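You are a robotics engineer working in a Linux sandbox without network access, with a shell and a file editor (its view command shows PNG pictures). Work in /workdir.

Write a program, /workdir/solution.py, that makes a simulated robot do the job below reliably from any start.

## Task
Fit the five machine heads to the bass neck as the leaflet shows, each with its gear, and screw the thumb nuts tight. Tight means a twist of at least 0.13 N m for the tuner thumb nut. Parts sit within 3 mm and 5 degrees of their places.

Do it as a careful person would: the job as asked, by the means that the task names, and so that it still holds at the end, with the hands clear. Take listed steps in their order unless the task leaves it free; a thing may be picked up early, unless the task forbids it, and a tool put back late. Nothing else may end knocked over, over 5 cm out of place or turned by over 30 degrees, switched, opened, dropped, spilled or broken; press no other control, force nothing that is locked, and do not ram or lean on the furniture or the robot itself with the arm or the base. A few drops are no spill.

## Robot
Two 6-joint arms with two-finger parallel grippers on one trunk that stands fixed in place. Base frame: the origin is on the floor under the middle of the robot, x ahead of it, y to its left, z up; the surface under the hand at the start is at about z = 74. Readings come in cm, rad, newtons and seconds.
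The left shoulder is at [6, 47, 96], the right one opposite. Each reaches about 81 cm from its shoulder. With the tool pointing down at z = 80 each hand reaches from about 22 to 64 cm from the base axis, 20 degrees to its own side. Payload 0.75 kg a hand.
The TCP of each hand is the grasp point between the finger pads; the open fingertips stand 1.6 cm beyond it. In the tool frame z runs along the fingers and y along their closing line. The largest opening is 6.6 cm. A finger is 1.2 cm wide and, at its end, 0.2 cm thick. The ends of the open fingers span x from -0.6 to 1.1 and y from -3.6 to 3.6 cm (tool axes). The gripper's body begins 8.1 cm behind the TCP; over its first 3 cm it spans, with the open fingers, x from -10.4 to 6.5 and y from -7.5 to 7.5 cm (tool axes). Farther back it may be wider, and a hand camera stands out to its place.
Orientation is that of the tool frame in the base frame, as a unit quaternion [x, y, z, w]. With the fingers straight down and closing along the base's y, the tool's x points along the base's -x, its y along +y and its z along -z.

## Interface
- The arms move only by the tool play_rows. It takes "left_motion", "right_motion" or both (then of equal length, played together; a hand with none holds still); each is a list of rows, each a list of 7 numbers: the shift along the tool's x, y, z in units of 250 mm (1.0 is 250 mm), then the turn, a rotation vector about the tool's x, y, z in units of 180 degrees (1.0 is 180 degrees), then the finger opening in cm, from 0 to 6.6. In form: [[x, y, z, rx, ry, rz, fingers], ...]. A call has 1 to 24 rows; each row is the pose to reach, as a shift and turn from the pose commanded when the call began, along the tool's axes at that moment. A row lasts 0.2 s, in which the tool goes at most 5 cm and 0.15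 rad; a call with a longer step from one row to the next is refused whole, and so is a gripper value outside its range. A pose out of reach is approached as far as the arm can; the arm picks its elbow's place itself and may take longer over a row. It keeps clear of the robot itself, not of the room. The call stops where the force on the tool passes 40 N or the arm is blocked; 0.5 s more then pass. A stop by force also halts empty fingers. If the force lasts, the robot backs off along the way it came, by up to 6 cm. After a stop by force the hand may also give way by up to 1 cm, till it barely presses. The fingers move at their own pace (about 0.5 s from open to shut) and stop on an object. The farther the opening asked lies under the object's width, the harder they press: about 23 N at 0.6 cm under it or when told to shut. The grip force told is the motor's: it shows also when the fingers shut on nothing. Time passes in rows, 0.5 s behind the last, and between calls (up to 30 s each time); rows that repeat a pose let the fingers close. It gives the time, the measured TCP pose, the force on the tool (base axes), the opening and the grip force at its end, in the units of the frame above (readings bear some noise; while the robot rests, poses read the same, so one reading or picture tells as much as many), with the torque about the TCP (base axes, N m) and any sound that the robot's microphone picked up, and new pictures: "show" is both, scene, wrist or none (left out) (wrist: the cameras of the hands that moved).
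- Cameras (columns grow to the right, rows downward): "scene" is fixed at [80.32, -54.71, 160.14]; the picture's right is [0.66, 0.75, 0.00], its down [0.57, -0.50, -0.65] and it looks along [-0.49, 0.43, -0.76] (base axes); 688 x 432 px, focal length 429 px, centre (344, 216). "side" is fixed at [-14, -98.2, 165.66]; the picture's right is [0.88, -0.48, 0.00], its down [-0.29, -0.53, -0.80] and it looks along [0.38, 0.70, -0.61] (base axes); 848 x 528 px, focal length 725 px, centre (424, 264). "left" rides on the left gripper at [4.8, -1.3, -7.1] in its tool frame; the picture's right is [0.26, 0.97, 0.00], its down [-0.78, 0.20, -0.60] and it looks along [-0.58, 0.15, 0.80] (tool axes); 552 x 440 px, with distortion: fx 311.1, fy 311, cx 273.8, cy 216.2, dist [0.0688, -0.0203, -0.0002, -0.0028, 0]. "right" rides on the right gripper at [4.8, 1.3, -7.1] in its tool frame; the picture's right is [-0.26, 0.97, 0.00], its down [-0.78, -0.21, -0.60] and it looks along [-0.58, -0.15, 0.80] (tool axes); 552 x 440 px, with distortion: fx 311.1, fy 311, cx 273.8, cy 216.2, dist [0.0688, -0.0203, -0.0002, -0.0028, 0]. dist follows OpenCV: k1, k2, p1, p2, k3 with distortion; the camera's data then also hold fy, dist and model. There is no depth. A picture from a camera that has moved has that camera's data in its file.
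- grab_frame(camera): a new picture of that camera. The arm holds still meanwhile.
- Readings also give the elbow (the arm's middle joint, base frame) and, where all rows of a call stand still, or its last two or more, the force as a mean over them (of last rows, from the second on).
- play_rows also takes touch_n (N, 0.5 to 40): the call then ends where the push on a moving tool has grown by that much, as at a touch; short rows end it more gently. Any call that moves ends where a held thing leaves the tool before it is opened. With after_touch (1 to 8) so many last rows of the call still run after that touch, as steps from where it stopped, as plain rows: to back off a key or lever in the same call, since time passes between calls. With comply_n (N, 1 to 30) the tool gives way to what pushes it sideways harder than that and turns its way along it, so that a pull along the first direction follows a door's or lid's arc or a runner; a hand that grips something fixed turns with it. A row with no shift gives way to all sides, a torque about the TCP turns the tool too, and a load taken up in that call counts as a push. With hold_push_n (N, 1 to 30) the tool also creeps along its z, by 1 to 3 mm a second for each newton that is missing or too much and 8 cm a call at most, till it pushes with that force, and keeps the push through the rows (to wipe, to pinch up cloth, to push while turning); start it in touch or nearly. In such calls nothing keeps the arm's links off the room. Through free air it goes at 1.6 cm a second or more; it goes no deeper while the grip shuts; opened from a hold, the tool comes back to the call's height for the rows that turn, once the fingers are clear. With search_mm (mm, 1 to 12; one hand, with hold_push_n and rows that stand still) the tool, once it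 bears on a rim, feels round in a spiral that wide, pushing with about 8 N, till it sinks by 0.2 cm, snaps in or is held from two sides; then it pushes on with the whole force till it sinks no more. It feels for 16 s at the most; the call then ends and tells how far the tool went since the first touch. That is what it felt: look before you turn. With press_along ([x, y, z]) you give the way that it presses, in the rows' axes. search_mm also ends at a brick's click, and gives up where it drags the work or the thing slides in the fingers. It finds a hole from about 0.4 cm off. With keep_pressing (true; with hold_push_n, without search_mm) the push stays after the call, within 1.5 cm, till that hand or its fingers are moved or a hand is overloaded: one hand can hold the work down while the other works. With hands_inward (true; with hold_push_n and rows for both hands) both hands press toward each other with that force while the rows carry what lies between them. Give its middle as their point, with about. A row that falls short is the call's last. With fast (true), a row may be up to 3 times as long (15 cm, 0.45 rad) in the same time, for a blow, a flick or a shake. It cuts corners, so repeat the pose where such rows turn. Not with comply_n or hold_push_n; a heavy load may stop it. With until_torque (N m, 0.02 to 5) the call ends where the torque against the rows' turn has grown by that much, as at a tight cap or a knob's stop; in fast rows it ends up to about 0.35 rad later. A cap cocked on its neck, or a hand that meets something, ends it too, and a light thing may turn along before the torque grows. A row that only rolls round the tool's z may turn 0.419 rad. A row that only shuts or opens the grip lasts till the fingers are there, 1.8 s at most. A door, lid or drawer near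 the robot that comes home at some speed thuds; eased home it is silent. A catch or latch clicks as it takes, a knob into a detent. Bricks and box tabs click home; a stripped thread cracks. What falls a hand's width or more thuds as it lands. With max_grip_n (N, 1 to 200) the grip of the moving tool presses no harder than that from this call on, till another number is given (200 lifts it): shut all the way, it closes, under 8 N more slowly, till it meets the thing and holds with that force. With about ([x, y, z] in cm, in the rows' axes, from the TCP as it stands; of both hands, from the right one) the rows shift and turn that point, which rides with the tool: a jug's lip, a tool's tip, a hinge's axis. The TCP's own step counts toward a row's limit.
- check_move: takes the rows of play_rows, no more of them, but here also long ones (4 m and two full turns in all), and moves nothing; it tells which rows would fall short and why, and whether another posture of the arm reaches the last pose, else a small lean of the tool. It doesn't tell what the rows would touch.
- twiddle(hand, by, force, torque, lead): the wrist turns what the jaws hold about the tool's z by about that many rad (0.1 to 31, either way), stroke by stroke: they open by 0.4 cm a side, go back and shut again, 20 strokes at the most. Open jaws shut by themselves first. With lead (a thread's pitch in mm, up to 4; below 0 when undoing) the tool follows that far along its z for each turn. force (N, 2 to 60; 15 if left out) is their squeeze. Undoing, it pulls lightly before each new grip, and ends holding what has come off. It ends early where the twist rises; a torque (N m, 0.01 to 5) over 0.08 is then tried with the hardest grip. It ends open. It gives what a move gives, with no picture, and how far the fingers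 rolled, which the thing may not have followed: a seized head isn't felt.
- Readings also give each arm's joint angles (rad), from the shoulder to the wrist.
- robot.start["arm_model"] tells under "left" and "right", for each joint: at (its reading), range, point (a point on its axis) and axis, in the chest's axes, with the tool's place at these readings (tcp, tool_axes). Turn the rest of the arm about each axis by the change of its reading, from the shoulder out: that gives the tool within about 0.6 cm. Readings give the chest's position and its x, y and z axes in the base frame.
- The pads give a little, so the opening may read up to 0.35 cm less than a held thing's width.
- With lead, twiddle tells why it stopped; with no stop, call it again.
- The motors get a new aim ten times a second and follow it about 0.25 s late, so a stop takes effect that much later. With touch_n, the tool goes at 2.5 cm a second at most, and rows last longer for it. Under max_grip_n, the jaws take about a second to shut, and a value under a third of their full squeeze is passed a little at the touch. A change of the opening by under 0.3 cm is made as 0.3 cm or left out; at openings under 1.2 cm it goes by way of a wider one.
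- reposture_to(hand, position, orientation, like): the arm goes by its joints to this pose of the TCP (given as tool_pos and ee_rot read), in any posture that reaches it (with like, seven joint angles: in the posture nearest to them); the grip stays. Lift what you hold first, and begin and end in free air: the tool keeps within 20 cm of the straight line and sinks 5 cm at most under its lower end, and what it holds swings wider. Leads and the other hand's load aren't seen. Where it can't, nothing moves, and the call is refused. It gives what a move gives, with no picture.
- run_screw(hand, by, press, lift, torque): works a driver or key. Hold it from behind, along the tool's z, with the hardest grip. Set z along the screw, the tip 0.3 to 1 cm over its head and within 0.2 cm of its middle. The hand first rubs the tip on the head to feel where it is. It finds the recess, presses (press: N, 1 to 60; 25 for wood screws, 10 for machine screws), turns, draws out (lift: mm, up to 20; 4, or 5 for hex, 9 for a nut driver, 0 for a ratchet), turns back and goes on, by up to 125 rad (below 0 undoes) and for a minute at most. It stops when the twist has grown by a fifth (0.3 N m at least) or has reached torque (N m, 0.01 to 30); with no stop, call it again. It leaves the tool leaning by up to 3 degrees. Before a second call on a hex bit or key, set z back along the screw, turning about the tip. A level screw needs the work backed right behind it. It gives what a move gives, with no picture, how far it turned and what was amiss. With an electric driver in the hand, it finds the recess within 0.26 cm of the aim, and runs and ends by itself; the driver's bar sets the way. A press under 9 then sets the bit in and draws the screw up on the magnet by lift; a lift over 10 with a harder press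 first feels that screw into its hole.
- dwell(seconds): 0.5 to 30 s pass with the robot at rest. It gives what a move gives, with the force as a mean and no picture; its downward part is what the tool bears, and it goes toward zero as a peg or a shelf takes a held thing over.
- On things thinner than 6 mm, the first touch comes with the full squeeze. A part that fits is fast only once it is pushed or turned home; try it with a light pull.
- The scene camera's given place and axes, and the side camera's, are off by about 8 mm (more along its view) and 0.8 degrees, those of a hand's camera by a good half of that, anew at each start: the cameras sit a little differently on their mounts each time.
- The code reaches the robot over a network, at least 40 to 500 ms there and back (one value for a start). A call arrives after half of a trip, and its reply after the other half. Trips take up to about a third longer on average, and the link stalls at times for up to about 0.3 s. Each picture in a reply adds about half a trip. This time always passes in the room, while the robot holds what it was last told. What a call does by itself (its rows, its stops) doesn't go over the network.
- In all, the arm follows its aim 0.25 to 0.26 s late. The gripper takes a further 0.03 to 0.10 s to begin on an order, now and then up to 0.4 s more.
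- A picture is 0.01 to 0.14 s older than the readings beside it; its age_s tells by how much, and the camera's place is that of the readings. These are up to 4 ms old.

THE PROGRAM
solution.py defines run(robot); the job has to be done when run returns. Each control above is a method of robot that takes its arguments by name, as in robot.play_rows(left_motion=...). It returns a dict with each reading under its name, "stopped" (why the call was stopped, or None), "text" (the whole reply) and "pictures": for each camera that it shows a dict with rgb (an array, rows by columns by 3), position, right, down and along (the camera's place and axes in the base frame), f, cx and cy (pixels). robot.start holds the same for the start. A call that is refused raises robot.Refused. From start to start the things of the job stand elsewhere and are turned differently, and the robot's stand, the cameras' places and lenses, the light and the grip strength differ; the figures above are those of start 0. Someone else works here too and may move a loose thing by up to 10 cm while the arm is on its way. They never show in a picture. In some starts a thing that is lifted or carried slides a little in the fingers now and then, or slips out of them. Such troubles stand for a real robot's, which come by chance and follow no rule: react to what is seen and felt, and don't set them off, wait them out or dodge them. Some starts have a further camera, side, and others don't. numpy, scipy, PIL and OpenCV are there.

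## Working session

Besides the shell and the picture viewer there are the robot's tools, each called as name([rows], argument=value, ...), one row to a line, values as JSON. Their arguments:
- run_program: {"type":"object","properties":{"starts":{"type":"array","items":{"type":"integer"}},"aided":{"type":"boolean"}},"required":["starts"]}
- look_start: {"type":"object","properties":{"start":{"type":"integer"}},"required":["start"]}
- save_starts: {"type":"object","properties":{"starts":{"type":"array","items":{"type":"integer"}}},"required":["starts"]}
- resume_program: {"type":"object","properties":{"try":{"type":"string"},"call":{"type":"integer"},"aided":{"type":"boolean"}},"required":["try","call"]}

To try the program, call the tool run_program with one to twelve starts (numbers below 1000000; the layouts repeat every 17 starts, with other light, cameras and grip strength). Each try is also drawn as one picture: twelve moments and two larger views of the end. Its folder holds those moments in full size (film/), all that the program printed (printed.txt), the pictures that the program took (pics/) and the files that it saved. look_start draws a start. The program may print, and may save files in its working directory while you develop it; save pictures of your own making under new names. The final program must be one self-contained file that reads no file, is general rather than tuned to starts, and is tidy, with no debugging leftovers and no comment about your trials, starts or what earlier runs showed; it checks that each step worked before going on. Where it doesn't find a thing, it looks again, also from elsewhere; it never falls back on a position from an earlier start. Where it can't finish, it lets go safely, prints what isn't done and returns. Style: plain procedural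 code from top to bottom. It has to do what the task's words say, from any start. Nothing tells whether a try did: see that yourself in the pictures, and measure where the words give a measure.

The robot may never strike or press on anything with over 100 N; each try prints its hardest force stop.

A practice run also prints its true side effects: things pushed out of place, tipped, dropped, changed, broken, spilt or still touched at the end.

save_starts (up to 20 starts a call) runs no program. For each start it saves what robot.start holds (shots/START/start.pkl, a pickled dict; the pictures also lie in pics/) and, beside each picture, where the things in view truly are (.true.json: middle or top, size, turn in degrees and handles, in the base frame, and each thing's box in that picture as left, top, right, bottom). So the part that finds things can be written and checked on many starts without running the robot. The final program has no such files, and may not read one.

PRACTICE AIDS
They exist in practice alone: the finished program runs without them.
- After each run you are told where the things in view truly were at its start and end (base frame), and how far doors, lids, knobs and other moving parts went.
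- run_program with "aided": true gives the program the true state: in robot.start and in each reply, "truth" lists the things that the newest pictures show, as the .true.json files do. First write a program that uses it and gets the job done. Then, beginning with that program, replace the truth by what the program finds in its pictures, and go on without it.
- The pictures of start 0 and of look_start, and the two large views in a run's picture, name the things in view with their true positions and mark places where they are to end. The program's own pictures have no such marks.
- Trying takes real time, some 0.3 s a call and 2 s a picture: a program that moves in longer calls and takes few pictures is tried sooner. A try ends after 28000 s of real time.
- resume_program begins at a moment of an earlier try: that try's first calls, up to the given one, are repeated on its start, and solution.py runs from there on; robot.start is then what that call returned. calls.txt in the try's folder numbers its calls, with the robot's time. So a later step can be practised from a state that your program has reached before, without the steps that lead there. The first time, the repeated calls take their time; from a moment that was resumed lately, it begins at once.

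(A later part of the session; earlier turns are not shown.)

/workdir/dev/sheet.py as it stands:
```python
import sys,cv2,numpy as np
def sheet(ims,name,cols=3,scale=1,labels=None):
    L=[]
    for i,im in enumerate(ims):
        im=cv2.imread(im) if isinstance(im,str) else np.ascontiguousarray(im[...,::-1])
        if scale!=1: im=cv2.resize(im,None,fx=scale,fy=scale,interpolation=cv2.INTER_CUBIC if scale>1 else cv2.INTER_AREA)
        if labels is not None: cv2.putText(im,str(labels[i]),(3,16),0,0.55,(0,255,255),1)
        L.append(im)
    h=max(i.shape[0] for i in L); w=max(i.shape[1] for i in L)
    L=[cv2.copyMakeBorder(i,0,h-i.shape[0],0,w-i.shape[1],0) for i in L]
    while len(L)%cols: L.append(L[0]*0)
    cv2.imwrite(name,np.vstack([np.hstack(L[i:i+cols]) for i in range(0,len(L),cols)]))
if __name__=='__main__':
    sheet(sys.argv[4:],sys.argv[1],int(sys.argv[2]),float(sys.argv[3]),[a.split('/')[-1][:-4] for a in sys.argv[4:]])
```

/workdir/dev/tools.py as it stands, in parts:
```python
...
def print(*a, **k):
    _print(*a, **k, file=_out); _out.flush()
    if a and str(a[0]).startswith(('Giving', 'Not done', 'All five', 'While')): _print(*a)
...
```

run_program(starts=[224,225,226,227,228,230,233,235])

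```text
start 224: the program ran to its end; ended at 2739 s after 1223 calls; force stops 0; side effects: none; picture: runs/057_start224/film.png
truly, at the start (base frame, cm): machine head middle [59.9, 33.4, 75.1], turned -103.0 degrees; tuner gear middle [41.9, -26.0, 76.4], turned -90.0 degrees; machine head middle [57.4, 18.3, 77.9], turned -90.0 degrees; tuner gear middle [41.9, -31.6, 76.4], turned -90.0 degrees; machine head middle [57.4, 11.1, 77.9], turned -90.0 degrees; tuner gear middle [41.9, -37.2, 76.4], turned -90.0 degrees; machine head middle [39.2, 35.9, 75.2], turned 49.0 degrees; tuner gear middle [41.9, -42.8, 76.4], turned -90.0 degrees; machine head middle [35.9, -10.1, 76.5], turned -151.0 degrees; tuner gear middle [41.9, -48.4, 76.4], turned -90.0 degrees; tuner thumb nut middle [59.7, -29.1, 75.8], turned -138.0 degrees; tuner thumb nut middle [47.6, -28.2, 75.8], turned 107.0 degrees; tuner thumb nut middle [42.2, -17.8, 75.8], turned -64.0 degrees; tuner thumb nut middle [35.7, -45.7, 75.8], turned 98.0 degrees; tuner thumb nut middle [29.5, -39.0, 74.5], turned 42.0 degrees; neck work board middle [48.1, -22.5, 76.3], turned -90.0 degrees
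truly, at the end (base frame, cm): machine head middle [47.4, -7.8, 78.4], turned -93.0 degrees; tuner gear middle [54.3, -4.9, 79.7], turned -29.0 degrees; machine head middle [47.4, -13.6, 78.4], turned -93.0 degrees; tuner gear middle [54.3, -10.7, 79.7], turned 70.0 degrees; machine head middle [57.0, -9.8, 78.4], turned 87.0 degrees; tuner gear middle [50.2, -12.7, 79.7], turned -26.0 degrees; machine head middle [47.4, -2.0, 78.4], turned -94.0 degrees; tuner gear middle [50.2, -6.9, 79.7], turned 64.0 degrees; machine head middle [57.1, -4.0, 78.4], turned 87.0 degrees; tuner gear middle [50.2, -1.1, 79.7], turned -117.0 degrees; tuner thumb nut middle [50.2, -12.7, 80.6], turned -174.0 degrees; tuner thumb nut middle [54.3, -10.7, 80.6], turned 124.0 degrees; tuner thumb nut middle [54.3, -4.9, 80.6], turned -127.0 degrees; tuner thumb nut middle [50.2, -1.1, 80.6], turned -140.0 degrees; tuner thumb nut middle [50.2, -6.9, 80.6], turned -119.0 degrees; bass neck middle [51.9, -35.7, 77.9], turned -90.0 degrees
The thumb nut at hole 1 is tight: 0.23 N m.
The thumb nut at hole 2 is tight: 0.22 N m.
The thumb nut at hole 3 is tight: 0.25 N m.
The thumb nut at hole 4 is tight: 0.21 N m.
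The thumb nut at hole 5 is tight: 0.23 N m.
All five machine heads are on, each with its gear and a tight thumb nut.

start 225: the program ran to its end; ended at 3058 s after 1296 calls; force stops 0; side effects: none; picture: runs/057_start225/film.png
truly, at the start (base frame, cm): machine head middle [56.4, 47.1, 75.0], turned -118.0 degrees; tuner gear middle [41.9, -11.0, 76.4], turned -90.0 degrees; machine head middle [57.3, 33.3, 77.6], turned 83.0 degrees; tuner gear middle [41.9, -16.6, 76.4], turned -90.0 degrees; machine head middle [34.0, 12.4, 76.5], turned 88.0 degrees; tuner gear middle [41.9, -22.2, 76.4], turned -90.0 degrees; machine head middle [33.0, 42.0, 75.8], turned -131.0 degrees; tuner gear middle [41.9, -27.8, 76.4], turned -90.0 degrees; machine head middle [34.0, 30.4, 76.5], turned 102.0 degrees; tuner gear middle [41.9, -33.4, 76.4], turned -90.0 degrees; tuner thumb nut middle [40.9, -5.1, 75.8], turned -99.0 degrees; tuner thumb nut middle [47.7, -14.9, 75.8], turned 33.0 degrees; tuner thumb nut middle [35.8, -27.0, 75.8], turned 139.0 degrees; tuner thumb nut middle [34.3, 1.0, 75.8], turned -166.0 degrees; tuner thumb nut middle [41.9, -37.7, 75.8], turned 153.0 degrees; neck work board middle [48.1, -7.5, 76.3], turned -90.0 degrees
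truly, at the end (base frame, cm): machine head middle [47.4, 12.7, 78.4], turned -94.0 degrees; tuner gear middle [54.3, 9.7, 79.7], turned -128.0 degrees; machine head middle [47.4, 6.8, 78.4], turned -93.0 degrees; tuner gear middle [54.3, 3.9, 79.7], turned -114.0 degrees; machine head middle [57.0, 4.9, 78.4], turned 87.0 degrees; tuner gear middle [50.2, 1.9, 79.7], turned 64.0 degrees; machine head middle [47.4, 1.0, 78.4], turned -93.0 degrees; tuner gear middle [50.2, 7.7, 79.7], turned -19.0 degrees; machine head middle [57.1, 10.6, 78.4], turned 87.0 degrees; tuner gear middle [50.2, 13.6, 79.7], turned 132.0 degrees; tuner thumb nut middle [54.3, 9.7, 80.6], turned -98.0 degrees; tuner thumb nut middle [50.2, 1.9, 80.6], turned 50.0 degrees; tuner thumb nut middle [50.2, 7.7, 80.6], turned -91.0 degrees; tuner thumb nut middle [54.3, 3.9, 80.6], turned 137.0 degrees; tuner thumb nut middle [50.2, 13.6, 80.6], turned -140.0 degrees; bass neck middle [51.9, -21.1, 77.9], turned -90.0 degrees
Trying again: no machine head lies where one was seen
Trying again: the left hand was stopped: stopped in row 8 (left hand): the held thing left the tool; the commanded pose is now the measured one
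The thumb nut at hole 1 is tight: 0.29 N m.
Trying again: the left hand was stopped: stopped in row 4 (left hand): the held thing left the tool; the commanded pose is now the measured one
The thumb nut at hole 2 is tight: 0.25 N m.
The thumb nut at hole 3 is tight: 0.28 N m.
The thumb nut at hole 4 is tight: 0.28 N m.
The thumb nut at hole 5 is tight: 0.33 N m.
All five machine heads are on, each with its gear and a tight thumb nut.

start 226: the program ran to its end; ended at 3147 s after 1249 calls; force stops 0; side effects: none; picture: runs/057_start226/film.png
truly, at the start (base frame, cm): machine head middle [50.9, 43.9, 75.1], turned -163.0 degrees; tuner gear middle [31.9, -16.0, 76.4], turned -90.0 degrees; machine head middle [36.8, 23.4, 76.5], turned -111.0 degrees; tuner gear middle [31.9, -21.6, 76.4], turned -90.0 degrees; machine head middle [48.3, 23.0, 77.8], turned 135.0 degrees; tuner gear middle [31.9, -27.2, 76.4], turned -90.0 degrees; machine head middle [33.2, 47.3, 75.2], turned 74.0 degrees; tuner gear middle [31.9, -32.8, 76.4], turned -90.0 degrees; machine head middle [22.3, 6.4, 75.8], turned -121.0 degrees; tuner gear middle [31.9, -38.4, 76.4], turned -90.0 degrees; tuner thumb nut middle [27.0, -5.8, 75.8], turned 24.0 degrees; tuner thumb nut middle [36.9, -22.9, 75.8], turned -174.0 degrees; tuner thumb nut middle [47.4, -12.4, 75.8], turned -123.0 degrees; tuner thumb nut middle [26.4, -14.4, 75.8], turned 69.0 degrees; tuner thumb nut middle [28.0, -40.3, 75.8], turned -95.0 degrees; neck work board middle [38.1, -12.5, 76.3], turned -90.0 degrees
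truly, at the end (base frame, cm): machine head middle [37.4, 2.1, 78.4], turned -93.0 degrees; tuner gear middle [44.3, 5.0, 79.7], turned -51.0 degrees; machine head middle [37.4, -3.7, 78.4], turned -93.0 degrees; tuner gear middle [44.3, -0.9, 79.7], turned 55.0 degrees; machine head middle [47.0, 0.0, 78.4], turned 87.0 degrees; tuner gear middle [40.2, -2.8, 79.7], turned -21.0 degrees; machine head middle [37.4, 7.9, 78.4], turned -93.0 degrees; tuner gear middle [40.2, 2.9, 79.7], turned 62.0 degrees; machine head middle [47.0, 5.8, 78.4], turned 87.0 degrees; tuner gear middle [40.2, 8.8, 79.7], turned 118.0 degrees; tuner thumb nut middle [44.3, -0.9, 80.6], turned 139.0 degrees; tuner thumb nut middle [40.2, 3.0, 80.6], turned -106.0 degrees; tuner thumb nut middle [44.3, 4.9, 80.6], turned 4.0 degrees; tuner thumb nut middle [40.2, -2.8, 80.6], turned 2.0 degrees; tuner thumb nut middle [40.2, 8.7, 80.6], turned -164.0 degrees; bass neck middle [41.9, -25.9, 77.9], turned -90.0 degrees
Trying again: no machine head lies where one was seen
The thumb nut at hole 1 is tight: 0.23 N m.
The thumb nut at hole 2 is tight: 0.21 N m.
The thumb nut at hole 3 is tight: 0.22 N m.
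The thumb nut at hole 4 is tight: 0.21 N m.
The thumb nut at hole 5 is tight: 0.22 N m.
All five machine heads are on, each with its gear and a tight thumb nut.

start 227: the program ran to its end; ended at 3159 s after 1356 calls; force stops 0; side effects: none; picture: runs/057_start227/film.png
truly, at the start (base frame, cm): machine head middle [59.8, 35.4, 77.5], turned -56.0 degrees; tuner gear middle [41.9, -21.0, 76.4], turned -90.0 degrees; machine head middle [50.9, 22.4, 76.5], turned 179.0 degrees; tuner gear middle [41.9, -26.6, 76.4], turned -90.0 degrees; machine head middle [33.5, 11.0, 76.5], turned 128.0 degrees; tuner gear middle [41.9, -32.2, 76.4], turned -90.0 degrees; machine head middle [40.1, 39.3, 75.1], turned -129.0 degrees; tuner gear middle [41.9, -37.8, 76.4], turned -90.0 degrees; machine head middle [37.8, 24.3, 76.5], turned -122.0 degrees; tuner gear middle [41.9, -43.4, 76.4], turned -90.0 degrees; tuner thumb nut middle [40.9, -11.9, 75.8], turned 49.0 degrees; tuner thumb nut middle [57.0, -24.4, 75.8], turned 122.0 degrees; tuner thumb nut middle [56.0, -20.6, 75.8], turned -19.0 degrees; tuner thumb nut middle [29.9, -38.2, 74.5], turned 15.0 degrees; tuner thumb nut middle [36.1, -48.1, 75.8], turned 105.0 degrees; bass neck middle [51.8, -30.9, 77.9], turned -90.0 degrees
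truly, at the end (base frame, cm): machine head middle [47.5, -3.2, 78.4], turned -93.0 degrees; tuner gear middle [50.2, -8.0, 79.7], turned 0.0 degrees; machine head middle [57.1, -5.2, 78.4], turned 87.0 degrees; tuner gear middle [54.4, -0.2, 79.7], turned -12.0 degrees; machine head middle [57.1, 0.6, 78.4], turned 87.0 degrees; tuner gear middle [54.4, -6.1, 79.7], turned 3.0 degrees; machine head middle [47.5, 2.6, 78.4], turned -94.0 degrees; tuner gear middle [50.2, -2.3, 79.7], turned 32.0 degrees; machine head middle [47.4, -9.0, 78.4], turned -93.0 degrees; tuner gear middle [50.2, 3.5, 79.7], turned 91.0 degrees; tuner thumb nut middle [54.3, -0.3, 80.6], turned 22.0 degrees; tuner thumb nut middle [50.2, -8.1, 80.6], turned 148.0 degrees; tuner thumb nut middle [54.3, -6.1, 80.6], turned -124.0 degrees; tuner thumb nut middle [50.2, -2.3, 80.6], turned 44.0 degrees; tuner thumb nut middle [50.2, 3.5, 80.6], turned 44.0 degrees; bass neck middle [51.9, -31.1, 77.9], turned -90.0 degrees
Trying again: the machine head sits too crooked in the fingers
Trying again: no machine head lies where one was seen
Trying again: the right hand was stopped: stopped in row 5 (right hand): the held thing left the tool; the commanded pose is now the measured one
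Trying again: the right hand was stopped: stopped in row 5 (right hand): the held thing left the tool; the commanded pose is now the measured one
Trying again: the left hand was stopped: stopped in row 13 (left hand): the held thing left the tool; the commanded pose is now the measured one
The thumb nut at hole 1 is tight: 0.25 N m.
The thumb nut at hole 2 is tight: 0.28 N m.
The thumb nut at hole 3 is tight: 0.26 N m.
The thumb nut at hole 4 is tight: 0.23 N m.
The thumb nut at hole 5 is tight: 0.28 N m.
All five machine heads are on, each with its gear and a tight thumb nut.

start 228: the program ran to its end; ended at 3225 s after 1398 calls; force stops 0; side effects: none; picture: runs/057_start228/film.png
truly, at the start (base frame, cm): machine head middle [56.5, 40.7, 75.7], turned -108.0 degrees; tuner gear middle [46.9, -16.0, 76.4], turned -90.0 degrees; machine head middle [62.4, 28.2, 77.9], turned -90.0 degrees; tuner gear middle [46.9, -21.6, 76.4], turned -90.0 degrees; machine head middle [65.1, 18.8, 77.8], turned 95.0 degrees; tuner gear middle [46.9, -27.2, 76.4], turned -90.0 degrees; machine head middle [46.3, 37.3, 77.6], turned 58.0 degrees; tuner gear middle [46.9, -32.8, 76.4], turned -90.0 degrees; machine head middle [35.2, 25.8, 75.8], turned 147.0 degrees; tuner gear middle [46.9, -38.4, 76.4], turned -90.0 degrees; tuner thumb nut middle [49.5, -9.4, 75.8], turned 64.0 degrees; tuner thumb nut middle [52.1, -19.7, 75.8], turned 111.0 degrees; tuner thumb nut middle [53.4, -29.5, 75.8], turned 171.0 degrees; tuner thumb nut middle [51.2, -5.8, 75.8], turned -107.0 degrees; tuner thumb nut middle [48.2, -46.1, 75.8], turned 124.0 degrees; neck work board middle [53.1, -12.5, 76.3], turned -90.0 degrees
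truly, at the end (base frame, cm): machine head middle [52.5, 7.6, 78.4], turned -94.0 degrees; tuner gear middle [55.2, -3.1, 79.7], turned 15.0 degrees; machine head middle [62.1, -0.3, 78.4], turned 87.0 degrees; tuner gear middle [59.4, 4.6, 79.7], turned -48.0 degrees; machine head middle [62.1, 5.6, 78.4], turned 87.0 degrees; tuner gear middle [59.3, -1.1, 79.7], turned -147.0 degrees; machine head middle [52.5, 1.8, 78.4], turned -94.0 degrees; tuner gear middle [55.3, 2.6, 79.7], turned 34.0 degrees; machine head middle [52.4, -4.2, 78.4], turned -91.0 degrees; tuner gear middle [55.3, 8.4, 79.7], turned -11.0 degrees; tuner thumb nut middle [59.3, 4.7, 80.6], turned 145.0 degrees; tuner thumb nut middle [59.3, -1.1, 80.6], turned 178.0 degrees; tuner thumb nut middle [55.2, 2.7, 80.6], turned -164.0 degrees; tuner thumb nut middle [55.1, -3.2, 80.6], turned 82.0 degrees; tuner thumb nut middle [55.3, 8.5, 80.6], turned 110.0 degrees; bass neck middle [56.9, -26.1, 77.9], turned -90.0 degrees
Trying again: the gear no longer lies where it was seen
The thumb nut at hole 1 is tight: 0.26 N m.
The thumb nut at hole 2 is tight: 0.26 N m.
The thumb nut at hole 3 is tight: 0.19 N m.
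The thumb nut at hole 4 is tight: 0.22 N m.
The thumb nut at hole 5 is tight: 0.18 N m.
All five machine heads are on, each with its gear and a tight thumb nut.

start 230: the program ran to its end; ended at 3682 s after 1575 calls; force stops 0; side effects: none; picture: runs/057_start230/film.png
truly, at the start (base frame, cm): machine head middle [62.2, 44.7, 75.2], turned 29.0 degrees; tuner gear middle [41.9, -16.0, 76.4], turned -90.0 degrees; machine head middle [57.4, 28.2, 77.9], turned -90.0 degrees; tuner gear middle [41.9, -21.6, 76.4], turned -90.0 degrees; machine head middle [57.4, 21.0, 77.9], turned -90.0 degrees; tuner gear middle [41.9, -27.2, 76.4], turned -90.0 degrees; machine head middle [44.0, 46.0, 75.2], turned 58.0 degrees; tuner gear middle [41.9, -32.8, 76.4], turned -90.0 degrees; machine head middle [40.8, 21.9, 76.5], turned -149.0 degrees; tuner gear middle [41.9, -38.4, 76.4], turned -90.0 degrees; tuner thumb nut middle [59.9, -5.3, 75.8], turned -117.0 degrees; tuner thumb nut middle [43.1, -10.2, 75.8], turned -81.0 degrees; tuner thumb nut middle [41.3, -2.0, 75.8], turned 147.0 degrees; tuner thumb nut middle [56.3, -27.4, 75.8], turned -75.0 degrees; tuner thumb nut middle [37.8, -45.0, 75.8], turned 66.0 degrees; neck work board middle [48.1, -12.5, 76.3], turned -90.0 degrees
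truly, at the end (base frame, cm): machine head middle [47.5, 7.7, 78.4], turned -94.0 degrees; tuner gear middle [54.4, 4.9, 79.7], turned -26.0 degrees; machine head middle [57.1, -0.1, 78.4], turned 87.0 degrees; tuner gear middle [54.3, -1.0, 79.7], turned -16.0 degrees; machine head middle [47.4, -3.9, 78.4], turned -93.0 degrees; tuner gear middle [50.2, -3.0, 79.7], turned 26.0 degrees; machine head middle [47.5, 1.9, 78.4], turned -93.0 degrees; tuner gear middle [50.3, 2.8, 79.7], turned -51.0 degrees; machine head middle [57.1, 5.8, 78.4], turned 88.0 degrees; tuner gear middle [50.2, 8.6, 79.7], turned 40.0 degrees; tuner thumb nut middle [50.2, 2.8, 80.6], turned -98.0 degrees; tuner thumb nut middle [54.3, -1.0, 80.6], turned -140.0 degrees; tuner thumb nut middle [54.3, 4.8, 80.6], turned 85.0 degrees; tuner thumb nut middle [50.2, -3.0, 80.6], turned 139.0 degrees; tuner thumb nut middle [50.2, 8.6, 80.6], turned 18.0 degrees; bass neck middle [51.9, -26.0, 77.9], turned -90.0 degrees
Trying again: the machine head sits too crooked in the fingers
Trying again: the left hand was stopped: stopped in row 6 (left hand): the held thing left the tool; the commanded pose is now the measured one
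The thumb nut at hole 1 is tight: 0.20 N m.
Trying again: the fingers missed the thumb nut
The thumb nut at hole 2 is tight: 0.25 N m.
Trying again: the fingers missed the thumb nut
The thumb nut at hole 3 is tight: 0.33 N m.
Trying again: no hand can get hold of the thumb nut
The thumb nut at hole 4 is tight: 0.34 N m.
The thumb nut at hole 5 is tight: 0.27 N m.
All five machine heads are on, each with its gear and a tight thumb nut.

start 233: the program ran to its end; ended at 4775 s after 2469 calls; force stops 1, the hardest at 40 N; side effects: none; picture: runs/057_start233/film.png
truly, at the start (base frame, cm): machine head middle [69.2, 42.3, 75.2], turned 17.0 degrees; tuner gear middle [51.9, -21.0, 76.4], turned -90.0 degrees; machine head middle [48.4, 9.6, 76.5], turned 156.0 degrees; tuner gear middle [51.9, -26.6, 76.4], turned -90.0 degrees; machine head middle [39.7, 15.3, 75.8], turned 133.0 degrees; tuner gear middle [51.9, -32.2, 76.4], turned -90.0 degrees; machine head middle [52.9, 37.4, 75.2], turned 47.0 degrees; tuner gear middle [51.9, -37.8, 76.4], turned -90.0 degrees; machine head middle [43.5, 25.4, 75.7], turned 58.0 degrees; tuner gear middle [51.9, -43.4, 76.4], turned -90.0 degrees; tuner thumb nut middle [41.8, -30.8, 75.8], turned -133.0 degrees; tuner thumb nut middle [68.3, -12.0, 75.8], turned 106.0 degrees; tuner thumb nut middle [55.8, -23.3, 75.8], turned -131.0 degrees; tuner thumb nut middle [42.6, -35.2, 75.8], turned -13.0 degrees; tuner thumb nut middle [44.7, -48.7, 75.8], turned -107.0 degrees; neck work board middle [58.1, -17.5, 76.3], turned -90.0 degrees
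truly, at the end (base frame, cm): machine head middle [57.4, -3.0, 78.4], turned -93.0 degrees; tuner gear middle [45.8, -26.6, 77.8], turned 62.0 degrees; machine head middle [67.1, -4.8, 78.4], turned 91.0 degrees; tuner gear middle [64.3, -5.8, 79.7], turned -108.0 degrees; machine head middle [46.5, -23.8, 76.5], turned 169.0 degrees; tuner gear middle [60.1, -7.9, 79.7], turned 132.0 degrees; machine head middle [57.4, 2.8, 78.4], turned -91.0 degrees; tuner gear middle [60.1, -2.1, 79.7], turned 54.0 degrees; machine head middle [57.4, -9.1, 78.4], turned -87.0 degrees; tuner gear middle [60.1, 3.8, 79.7], turned 38.0 degrees; tuner thumb nut middle [41.8, -30.8, 75.8], turned -133.0 degrees; tuner thumb nut middle [44.6, -26.7, 78.5], turned -113.0 degrees; tuner thumb nut middle [64.7, -0.1, 79.7], turned -131.0 degrees; tuner thumb nut middle [42.6, -35.2, 75.8], turned -13.0 degrees; tuner thumb nut middle [44.7, -48.7, 75.8], turned -107.0 degrees; bass neck middle [61.9, -30.8, 77.9], turned -90.0 degrees
s too crooked in the fingers
Trying again: the machine head sits too crooked in the fingers
Trying again: the machine head sits too crooked in the fingers
Trying again: the machine head sits too crooked in the fingers
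Trying again: the machine head has slipped in the fingers
Trying again: no machine head lies where one was seen
Trying again: the machine head sits too crooked in the fingers
Trying again: no machine head lies where one was seen
Trying again: the machine head sits too crooked in the fingers
Trying again: the machine head sits too crooked in the fingers
Trying again: no machine head lies where one was seen
Trying again: the machine head doesn't go in
Trying again: the machine head sits too crooked in the fingers
Trying again: the machine head doesn't go in
Trying again: the thumb nut doesn't go in
And then: the right hand was stopped: stopped in row 12 (right hand): the force on the tool passed its limit at 40 N (the readings are from after the stop); the commanded pose is now the measured one
Trying again: the thumb nut isn't between the fingers
Trying again: no hand can get hold of the thumb nut
Trying again: no hand can get hold of the thumb nut
Trying again: the thumb nut no longer lies where it was seen
Trying again: the thumb nut no longer lies where it was seen
Trying again: the thumb nut no longer lies where it was seen
Trying again: no hand can get hold of the thumb nut
Trying again: no hand can get hold of the thumb nut
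Trying again: no hand can get hold of the thumb nut
Trying again: no hand can get hold of the thumb nut
Trying again: the thumb nut no longer lies where it was seen
Trying again: no hand can get hold of the thumb nut
Trying again: no hand can get hold of the thumb nut
Trying again: no hand can get hold of the thumb nut
Trying again: the thumb nut no longer lies where it was seen
Trying again: no hand can get hold of the thumb nut
Trying again: the thumb nut no longer lies where it was seen
Trying again: no hand can get hold of the thumb nut
Trying again: no hand can get hold of the thumb nut
Trying again: no hand can get hold of the thumb nut
Trying again: no hand can get hold of the thumb nut
Trying again: the thumb nut no longer lies where it was seen
Trying again: no hand can get hold of the thumb nut
Giving up: the thumb nut for hole 1 can't be fitted
Not done at hole 1: no thumb nut
Not done at hole 2: no thumb nut
Not done at hole 3: no thumb nut
Not done at hole 4: no thumb nut
Not done at hole 5: no thumb nut

start 235: the program ran to its end; ended at 3105 s after 1302 calls; force stops 0; side effects: none; picture: runs/057_start235/film.png
truly, at the start (base frame, cm): machine head middle [31.0, 34.3, 75.8], turned -95.0 degrees; tuner gear middle [41.9, -16.0, 76.4], turned -90.0 degrees; machine head middle [61.6, 26.3, 77.6], turned -114.0 degrees; tuner gear middle [41.9, -21.6, 76.4], turned -90.0 degrees; machine head middle [37.1, 13.2, 76.5], turned -155.0 degrees; tuner gear middle [41.9, -27.2, 76.4], turned -90.0 degrees; machine head middle [43.9, 39.9, 77.2], turned -84.0 degrees; tuner gear middle [41.9, -32.8, 76.4], turned -90.0 degrees; machine head middle [46.9, 25.5, 77.6], turned 177.0 degrees; tuner gear middle [41.9, -38.4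, 76.4], turned -90.0 degrees; tuner thumb nut middle [59.1, -7.3, 75.8], turned -16.0 degrees; tuner thumb nut middle [29.7, -14.2, 74.5], turned 38.0 degrees; tuner thumb nut middle [45.7, -16.1, 75.8], turned -14.0 degrees; tuner thumb nut middle [34.4, -11.9, 75.8], turned -94.0 degrees; tuner thumb nut middle [31.6, -39.9, 75.8], turned -153.0 degrees; bass neck middle [51.8, -25.9, 77.9], turned -90.0 degrees
truly, at the end (base frame, cm): machine head middle [47.4, 1.8, 78.4], turned -93.0 degrees; tuner gear middle [54.3, 4.7, 79.7], turned 19.0 degrees; machine head middle [47.4, -4.0, 78.4], turned -93.0 degrees; tuner gear middle [54.3, -1.1, 79.7], turned 116.0 degrees; machine head middle [57.0, 5.6, 78.4], turned 87.0 degrees; tuner gear middle [50.1, -3.1, 79.7], turned 49.0 degrees; machine head middle [47.4, 7.6, 78.4], turned -93.0 degrees; tuner gear middle [50.2, 2.8, 79.7], turned 83.0 degrees; machine head middle [57.0, -0.2, 78.4], turned 87.0 degrees; tuner gear middle [50.2, 8.5, 79.7], turned 75.0 degrees; tuner thumb nut middle [54.3, 4.7, 80.6], turned -46.0 degrees; tuner thumb nut middle [50.1, 2.7, 80.6], turned 37.0 degrees; tuner thumb nut middle [54.2, -1.1, 80.6], turned -63.0 degrees; tuner thumb nut middle [50.1, -3.1, 80.6], turned -72.0 degrees; tuner thumb nut middle [50.2, 8.5, 80.6], turned 135.0 degrees; bass neck middle [51.9, -26.1, 77.9], turned -90.0 degrees
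Trying again: the machine head sits too crooked in the fingers
Trying again: no gear lies where one was seen
Trying again: no gear lies where one was seen
The thumb nut at hole 1 is tight: 0.23 N m.
The thumb nut at hole 2 is tight: 0.21 N m.
The thumb nut at hole 3 is tight: 0.24 N m.
The thumb nut at hole 4 is tight: 0.29 N m.
The thumb nut at hole 5 is tight: 0.29 N m.
All five machine heads are on, each with its gear and a tight thumb nut.
```

View /workdir/runs/056_start213/film/08_2934s.png

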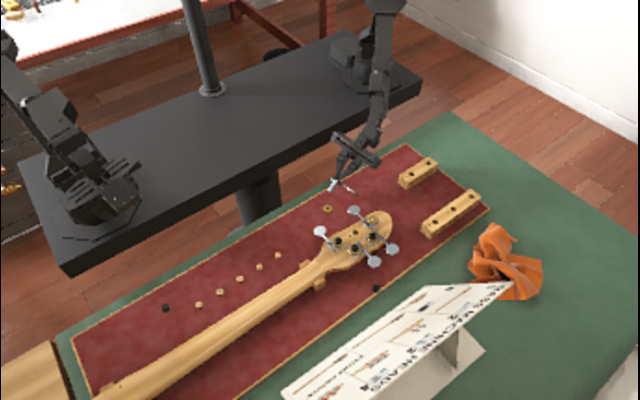

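```bash
cd /workdir; head -32 runs/057_start233/printed.txt | cut -c1-200; ls runs/057_start233/film; ls runs/057_start233/pics | grep -c png; ls runs/057_start233/pics | grep png | awk 'NR%40==0' | tr '\n' ' '; cat runs/057_start233/pics/$(ls runs/057_start233/pics | grep json | sed -n 300p) | head -c 700; head -3 runs/057_start233/calls.txt
```

```text
Trying again: the fingers missed the machine head
Trying again: the machine head sits too crooked in the fingers
Trying again: the machine head sits too crooked in the fingers
Trying again: the machine head sits too crooked in the fingers
Trying again: the machine head sits too crooked in the fingers
Trying again: the machine head doesn't go in
Trying again: the machine head doesn't go in
Trying again: the machine head sits too crooked in the fingers
Trying again: the machine head sits too crooked in the fingers
Trying again: the machine head sits too crooked in the fingers
Trying again: the machine head has slipped in the fingers
Trying again: the machine head sits too crooked in the fingers
Trying again: the machine head sits too crooked in the fingers
Trying again: the machine head sits too crooked in the fingers
Trying again: the machine head sits too crooked in the fingers
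Trying again: the machine head has slipped in the fingers
Trying again: no machine head lies where one was seen
Trying again: the machine head sits too crooked in the fingers
Trying again: no machine head lies where one was seen
Trying again: the machine head sits too crooked in the fingers
Trying again: the machine head sits too crooked in the fingers
Trying again: no machine head lies where one was seen
Trying again: the machine head doesn't go in
Trying again: the machine head sits too crooked in the fingers
Trying again: the machine head doesn't go in
Trying again: the thumb nut doesn't go in
And then: the right hand was stopped: stopped in row 12 (right hand): the force on the tool passed its limit at 40 N (the readings are from after the stop); the commanded pose is now the measured one
Trying again: the thumb nut isn't between the fingers
Trying again: no hand can get hold of the thumb nut
Trying again: no hand can get hold of the thumb nut
Trying again: the thumb nut no longer lies where it was seen
Trying again: the thumb nut no longer lies where it was seen
00_0s.png
01_77s.png
02_221s.png
03_443s.png
04_844s.png
05_1159s.png
06_1758s.png
07_2404s.png
08_3134s.png
09_3671s.png
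10_4287s.png
11_4775s.png
630
1001_left.png 1154_left.png 1327_left.png 1455_left.png 1576_left.png 1744_left.png 1932_left.png 2079_right.png 2259_right.png 2415_right.png 249_right.png 326_left.png 504_left.png 661_left.png 894_left.png {"position": [64.44, -8.55, 91.09], "right": [0.585, -0.7875, -0.1942], "down": [-0.8077, -0.5875, -0.0505], "along": [-0.0743, 0.1864, -0.9797], "f": 311.1, "cx": 273.8, "cy": 216.2, "fy": 311.0, "dist": [0.0688, -0.0203, -0.0002, -0.0028, 0], "model": "radial", "age_s": 0.046}1 2.7 s play_rows
2 4.5 s play_rows
3 5.4 s play_rows
```

View /workdir/runs/057_start233/film.png

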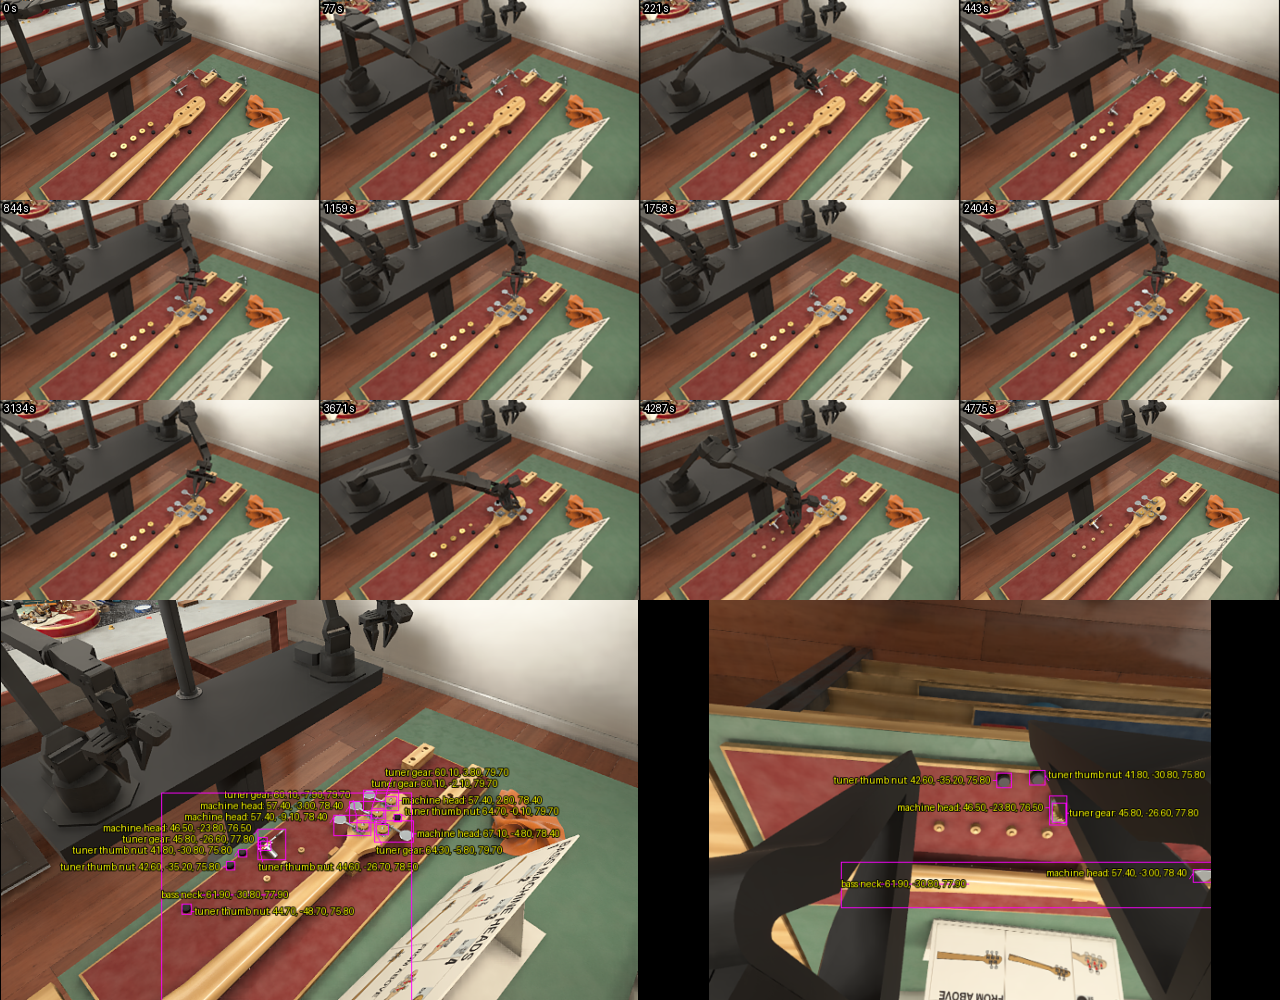

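```bash
cd /workdir && cat > dev/pics.py <<'EOF'
import sys,glob,cv2,numpy as np
sys.path.insert(0,'/workdir/dev')
from sheet import sheet
run,lo,hi,cols,sc=sys.argv[1],int(sys.argv[2]),int(sys.argv[3]),int(sys.argv[4]),float(sys.argv[5]); step=int(sys.argv[6]) if len(sys.argv)>6 else 1
fs=sorted((int(f.split('/')[-1].split('_')[0]),f) for f in glob.glob('/workdir/runs/%s/pics/*.png'%run))
fs=[x for x in fs if lo<=x[0]<=hi][::step]
sheet([cv2.resize(cv2.imread(f)[...,::-1],None,fx=sc,fy=sc,interpolation=cv2.INTER_AREA) for n,f in fs],'/workdir/v/a.png',cols,labels=[str(n) for n,f in fs]); print([n for n,f in fs])
EOF
awk '$2>3700 && $2<4400 && NR%25==0' runs/057_start233/calls.txt | tr '\n' ';'; ls runs/057_start233/pics | grep png | cut -d_ -f1 | sort -n | awk '$1>1950' | tr '\n' ' '; wc -l runs/057_start233/calls.txt
```

```text
1925 3754.6 s play_rows;1950 3794.4 s play_rows;1975 3839.6 s play_rows;2000 3888.5 s play_rows;2025 3933.8 s play_rows;2050 3981.2 s play_rows;2075 4030.2 s play_rows;2100 4078.3 s play_rows;2125 4113.0 s play_rows;2150 4146.3 s play_rows;2175 4178.9 s play_rows;2200 4212.4 s play_rows;2225 4244.9 s play_rows;2250 4297.2 s play_rows;2275 4343.2 s play_rows;2300 4380.5 s play_rows;1951 1953 1955 1980 1982 1984 1986 1988 1992 1994 2000 2002 2004 2021 2023 2025 2027 2029 2032 2034 2043 2046 2048 2059 2061 2063 2066 2068 2071 2073 2079 2082 2084 2096 2098 2100 2102 2105 2108 2110 2116 2119 2121 2138 2140 2142 2144 2146 2149 2151 2159 2161 2167 2169 2171 2175 2177 2185 2187 2189 2196 2203 2211 2219 2227 2236 2244 2250 2259 2266 2274 2281 2290 2298 2306 2316 2318 2320 2324 2326 2334 2336 2342 2345 2347 2350 2352 2359 2361 2363 2370 2382 2385 2387 2389 2391 2393 2397 2399 2401 2407 2411 2413 2415 2417 2419 2421 2423 2425 2427 2429 2431 2433 2436 2438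 2440 2442 2444 2446 2448 2450 2452 2454 2456 2458 2460 2462 2464 2466 2468 2470 2472 2474 2476 2481 2483 2485 2491 2495 2497 2499 2501 2503 2505 2507 2511 2513 2515 2517 2519 2521 2523 2525 2527 2529 2531 2533 2535 2537 2539 2542 2544 2546 2548 2469 runs/057_start233/calls.txt
```

```bash
cd /workdir && python3 dev/pics.py 057_start233 2185 2326 4 0.62
```

```text
[2185, 2187, 2189, 2196, 2203, 2211, 2219, 2227, 2236, 2244, 2250, 2259, 2266, 2274, 2281, 2290, 2298, 2306, 2316, 2318, 2320, 2324, 2326]
```

View /workdir/v/a.png

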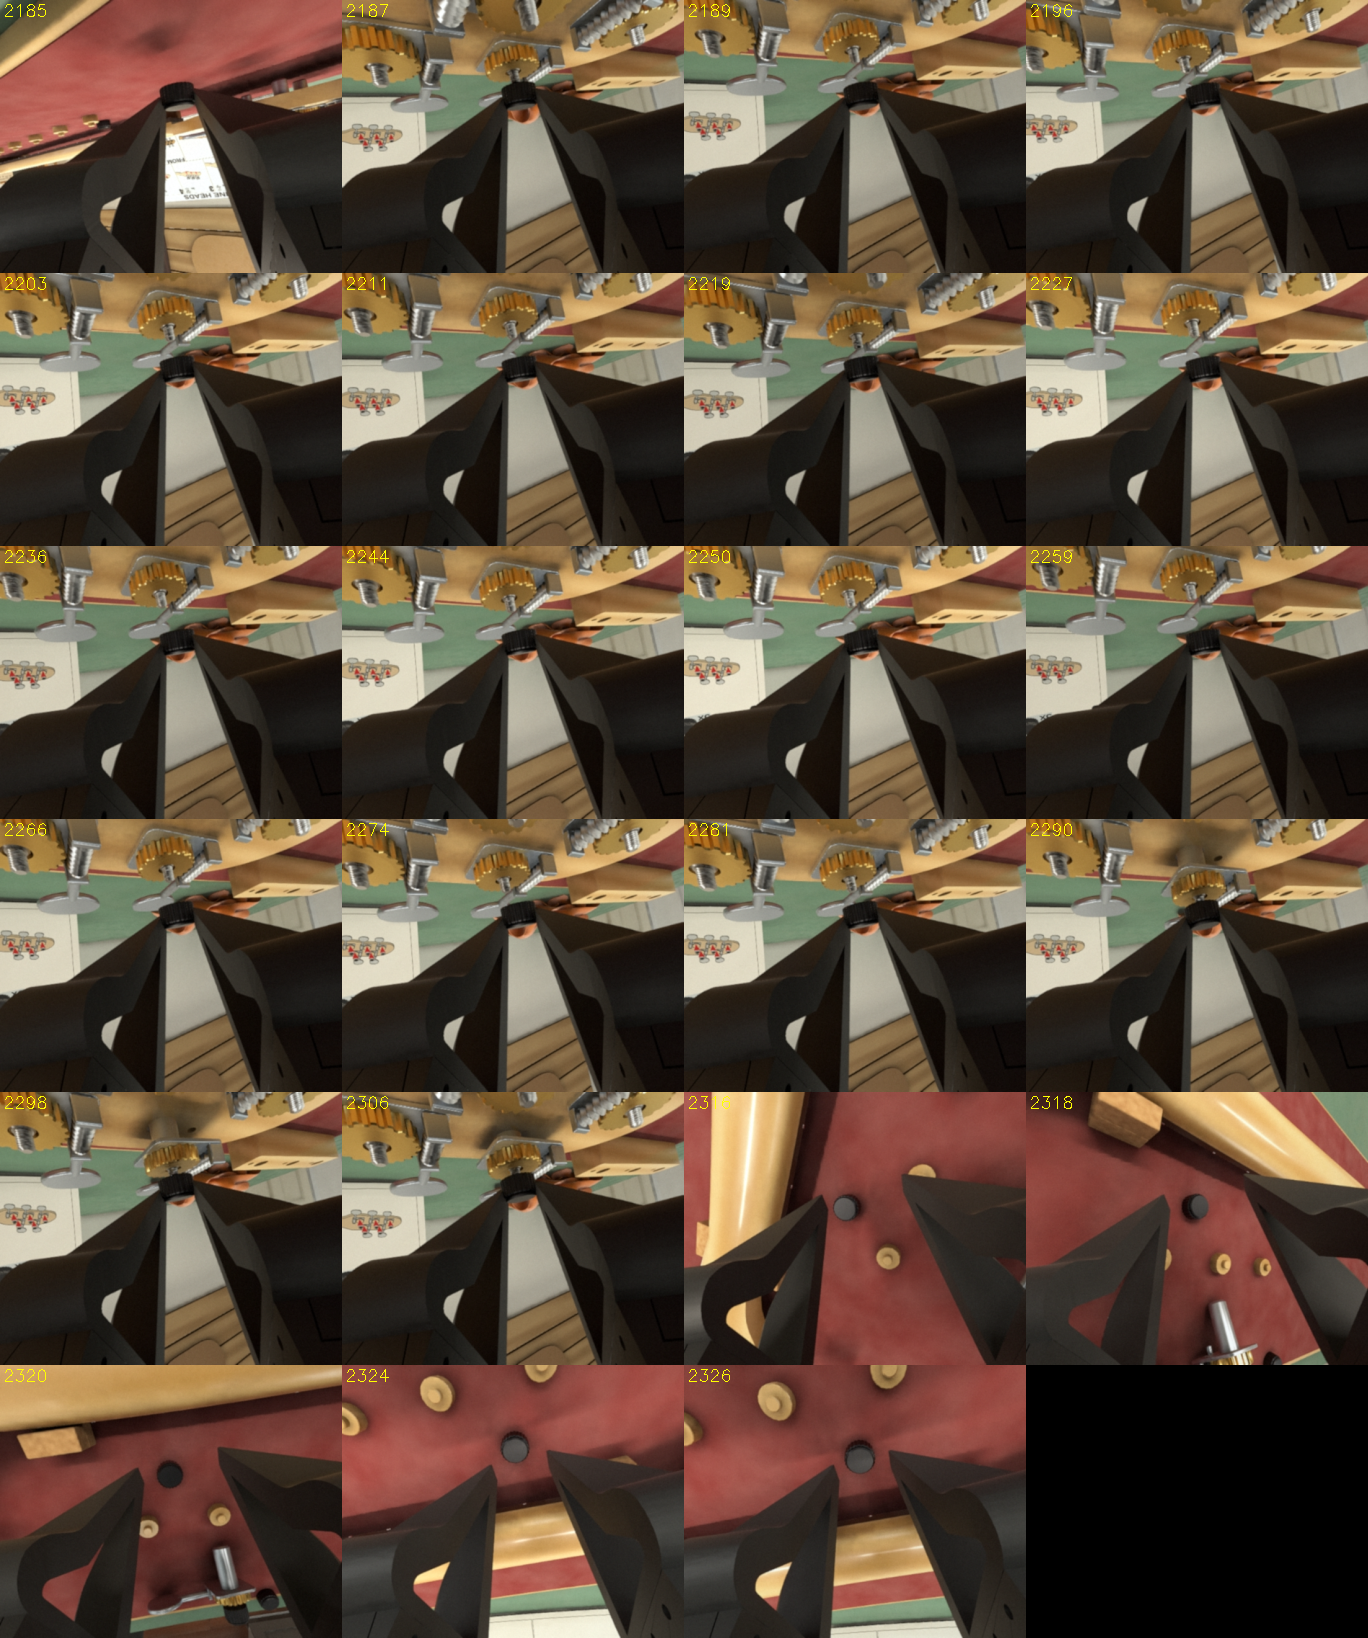

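```bash
cd /workdir && cat src/40_holes.py | sed -n 60,125p; cat dev/mock.py | head -40; grep -h "hangs?" runs/05[05]_start*/out.txt | awk '{d=$3;u=$5; k=(u>=d+0.1 && u>=0.45)?"HANG":"off"; print k,d,u,$7}' | sort | awk '{c[$1]++; if($1=="HANG"||$3>$2-0.1) print} END{for(k in c) print k,c[k]}' | tr '\n' ';'
```

```text
def match_holes(view, reach, enough):
    """Tell which dark spots are which holes, if the board lies within reach of where it is thought."""
    C, spots = camera(view), dark_spots(view)
    if len(spots) < enough:
        return None
    places = on_level(view, C, spots[:, :2], NECK_TOP - 0.2)
    radii = spots[:, 2] * apply(inv(C), places)[:, 2] / view.K[0, 0]
    alike = abs(np.log(np.maximum(radii, 0.01)[:, None] / HOLE_RADII)) < 0.45
    tries = []
    for i, k in zip(*np.nonzero(alike & (HOLE_RADII > 0.5))):
        shift = (places[i] - HOLES[k]) * [1, 1, 0]
        for angle in (0, -0.06, 0.06) if reach > 1 else (0,):
            if norm(shift) < reach:
                moved = apply(turned(pose(p=-shift), [0, 0, angle], HOLES[k]), places)
                miss = norm(moved[:, None, :2] - HOLES[:, :2], axis=2) + 9 * ~alike
                tries.append((np.maximum(1 - (miss.min(0) / 0.8) ** 2, 0).sum(), shift, miss))
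    if not tries:
        return None
    score, shift, miss = max(tries, key=lambda t: t[0])
    rival = max([t[0] for t in tries if norm(t[1] - shift) > 1.5], default=0)
    if score < 0.75 * enough or score < rival + 1:
        return None
    middles = {k: hole_middle(view, shifted(C, -shift), k, spots[miss[:, k].argmin(), :2])
               for k in np.nonzero(miss.min(0) < 0.8)[0]}
    view.holes = {k: p for k, p in middles.items() if p is not None}
    return shift if len(view.holes) >= enough - 1 else None


def hole_misses(view, calibration):
    k = np.array(list(view.holes))
    seen = project(view, apply(inv(camera(view, calibration)), HOLES[k] + (k >= 10)[:, None] * calibration[15:18]))
    return (seen - np.array(list(view.holes.values()))).ravel()


def calibrate(hand, view):
    """Use the holes in this picture, if there are any, to improve the arm's calibration."""
    arm = job.arm[hand]
    n = len(arm.views)
    shift = match_holes(view, 40 if n == 0 else 3.5 if n < 5 else 1.0, 7 if n == 0 else 5 if n < 5 else 3)
    if shift is None:
        return False
    start = arm.calibration.copy()
    if n == 0:
        start[12:15] += shift
    views = arm.views + [view]

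    def misses(c):
        return np.concatenate([hole_misses(v, c) for v in views])

    rough = solve(misses, start, CALIBRATION_SPREAD, 10.0, 4)[0] if n < 6 else start
    calibration, information = solve(misses, rough, CALIBRATION_SPREAD, 0.4, 3)
    if np.median(abs(hole_misses(view, calibration))) > 1.5:
        return False
    arm.views, arm.calibration, arm.information = views, calibration, information
    if not job.arm[OTHER[hand]].views:
        job.arm[OTHER[hand]].calibration[12:15] = calibration[12:15]
    return True


class Mock:
    """kinematics only"""
    class Refused(Exception): pass
    def __init__(s,q):
        s.T={h:forward(h,q[h]) for h in SIDE}; s.w={h:6.6 for h in SIDE}; s.n=0; s.rows=0; s.start=s.reply(); s.trace=[]
    def reply(s,text=''):
        r=dict(stopped=None,text=text,clock=s.rows*0.2+s.n*0.7)
        for h in SIDE:
            r[h+'_tool_pos']=s.T[h][:3,3]; r[h+'_ee_rot']=Rotation.from_matrix(s.T[h][:3,:3]).as_quat(); r[h+'_width']=s.w[h]
            r[h+'_joint angles']=np.insert(inverse(h,s.T[h]),2,0); r[h+'_contact_force']=np.zeros(3); r[h+'_moment']=np.zeros(3); r[h+'_grip_force']=0
        return r
    def play_rows(s,**kw):
        s.n+=1
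        for h in SIDE:
            if h+'_motion' in kw:
                T0=last=s.T[h]; assert 1<=len(kw[h+'_motion'])<=24
                for r in kw[h+'_motion']:
                    T=T0@pose(turn(np.array(r[3:6])*np.pi),np.array(r[:3])*25); g=gap(last,T); assert g[0]<=5 and g[1]<=0.15,g
                    last=T; s.rows+=1; s.trace.append((h,T))
                s.T[h]=T; s.w[h]=r[6]
        return s.reply()
def mock_from(arms):
    job.arm=arms; m=Mock({h:arms[h].q for h in SIDE}); job.robot=m; note(m.start)
    for a in arms.values(): a.aim=a.read
    return m
off 0.27 0.21 0.68;off 0.47 0.41 0.79;off 0.50 0.42 0.73;off 0.53 0.47 0.85;off 0.55 0.48 0.83;off 0.56 0.47 0.84;off 0.56 0.52 0.72;off 0.58 0.52 0.83;off 0.58 0.57 0.76;off 0.60 0.52 0.87;off 0.62 0.61 0.70;off 0.63 0.55 0.78;off 0.63 0.58 1.09;off 0.64 0.56 1.03;off 0.64 0.61 0.87;off 0.65 0.60 0.95;off 0.66 0.57 0.90;off 0.67 0.65 0.64;off 0.68 0.62 0.89;off 0.71 0.67 0.74;off 0.72 0.63 0.78;off 0.72 0.66 0.90;off 0.74 0.65 0.85;off 0.74 0.66 0.97;off 0.76 0.73 0.72;off 0.76 0.73 0.79;off 0.77 0.69 1.02;off 0.77 0.70 0.82;off 0.77 0.77 0.83;off 0.80 0.79 0.84;off 0.81 0.79 0.72;off 0.81 0.81 0.88;off 0.82 0.81 1.03;off 0.85 0.84 0.53;off 0.87 0.87 0.87;off 0.89 0.88 0.89;off 0.93 0.92 0.84;off 189;
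```

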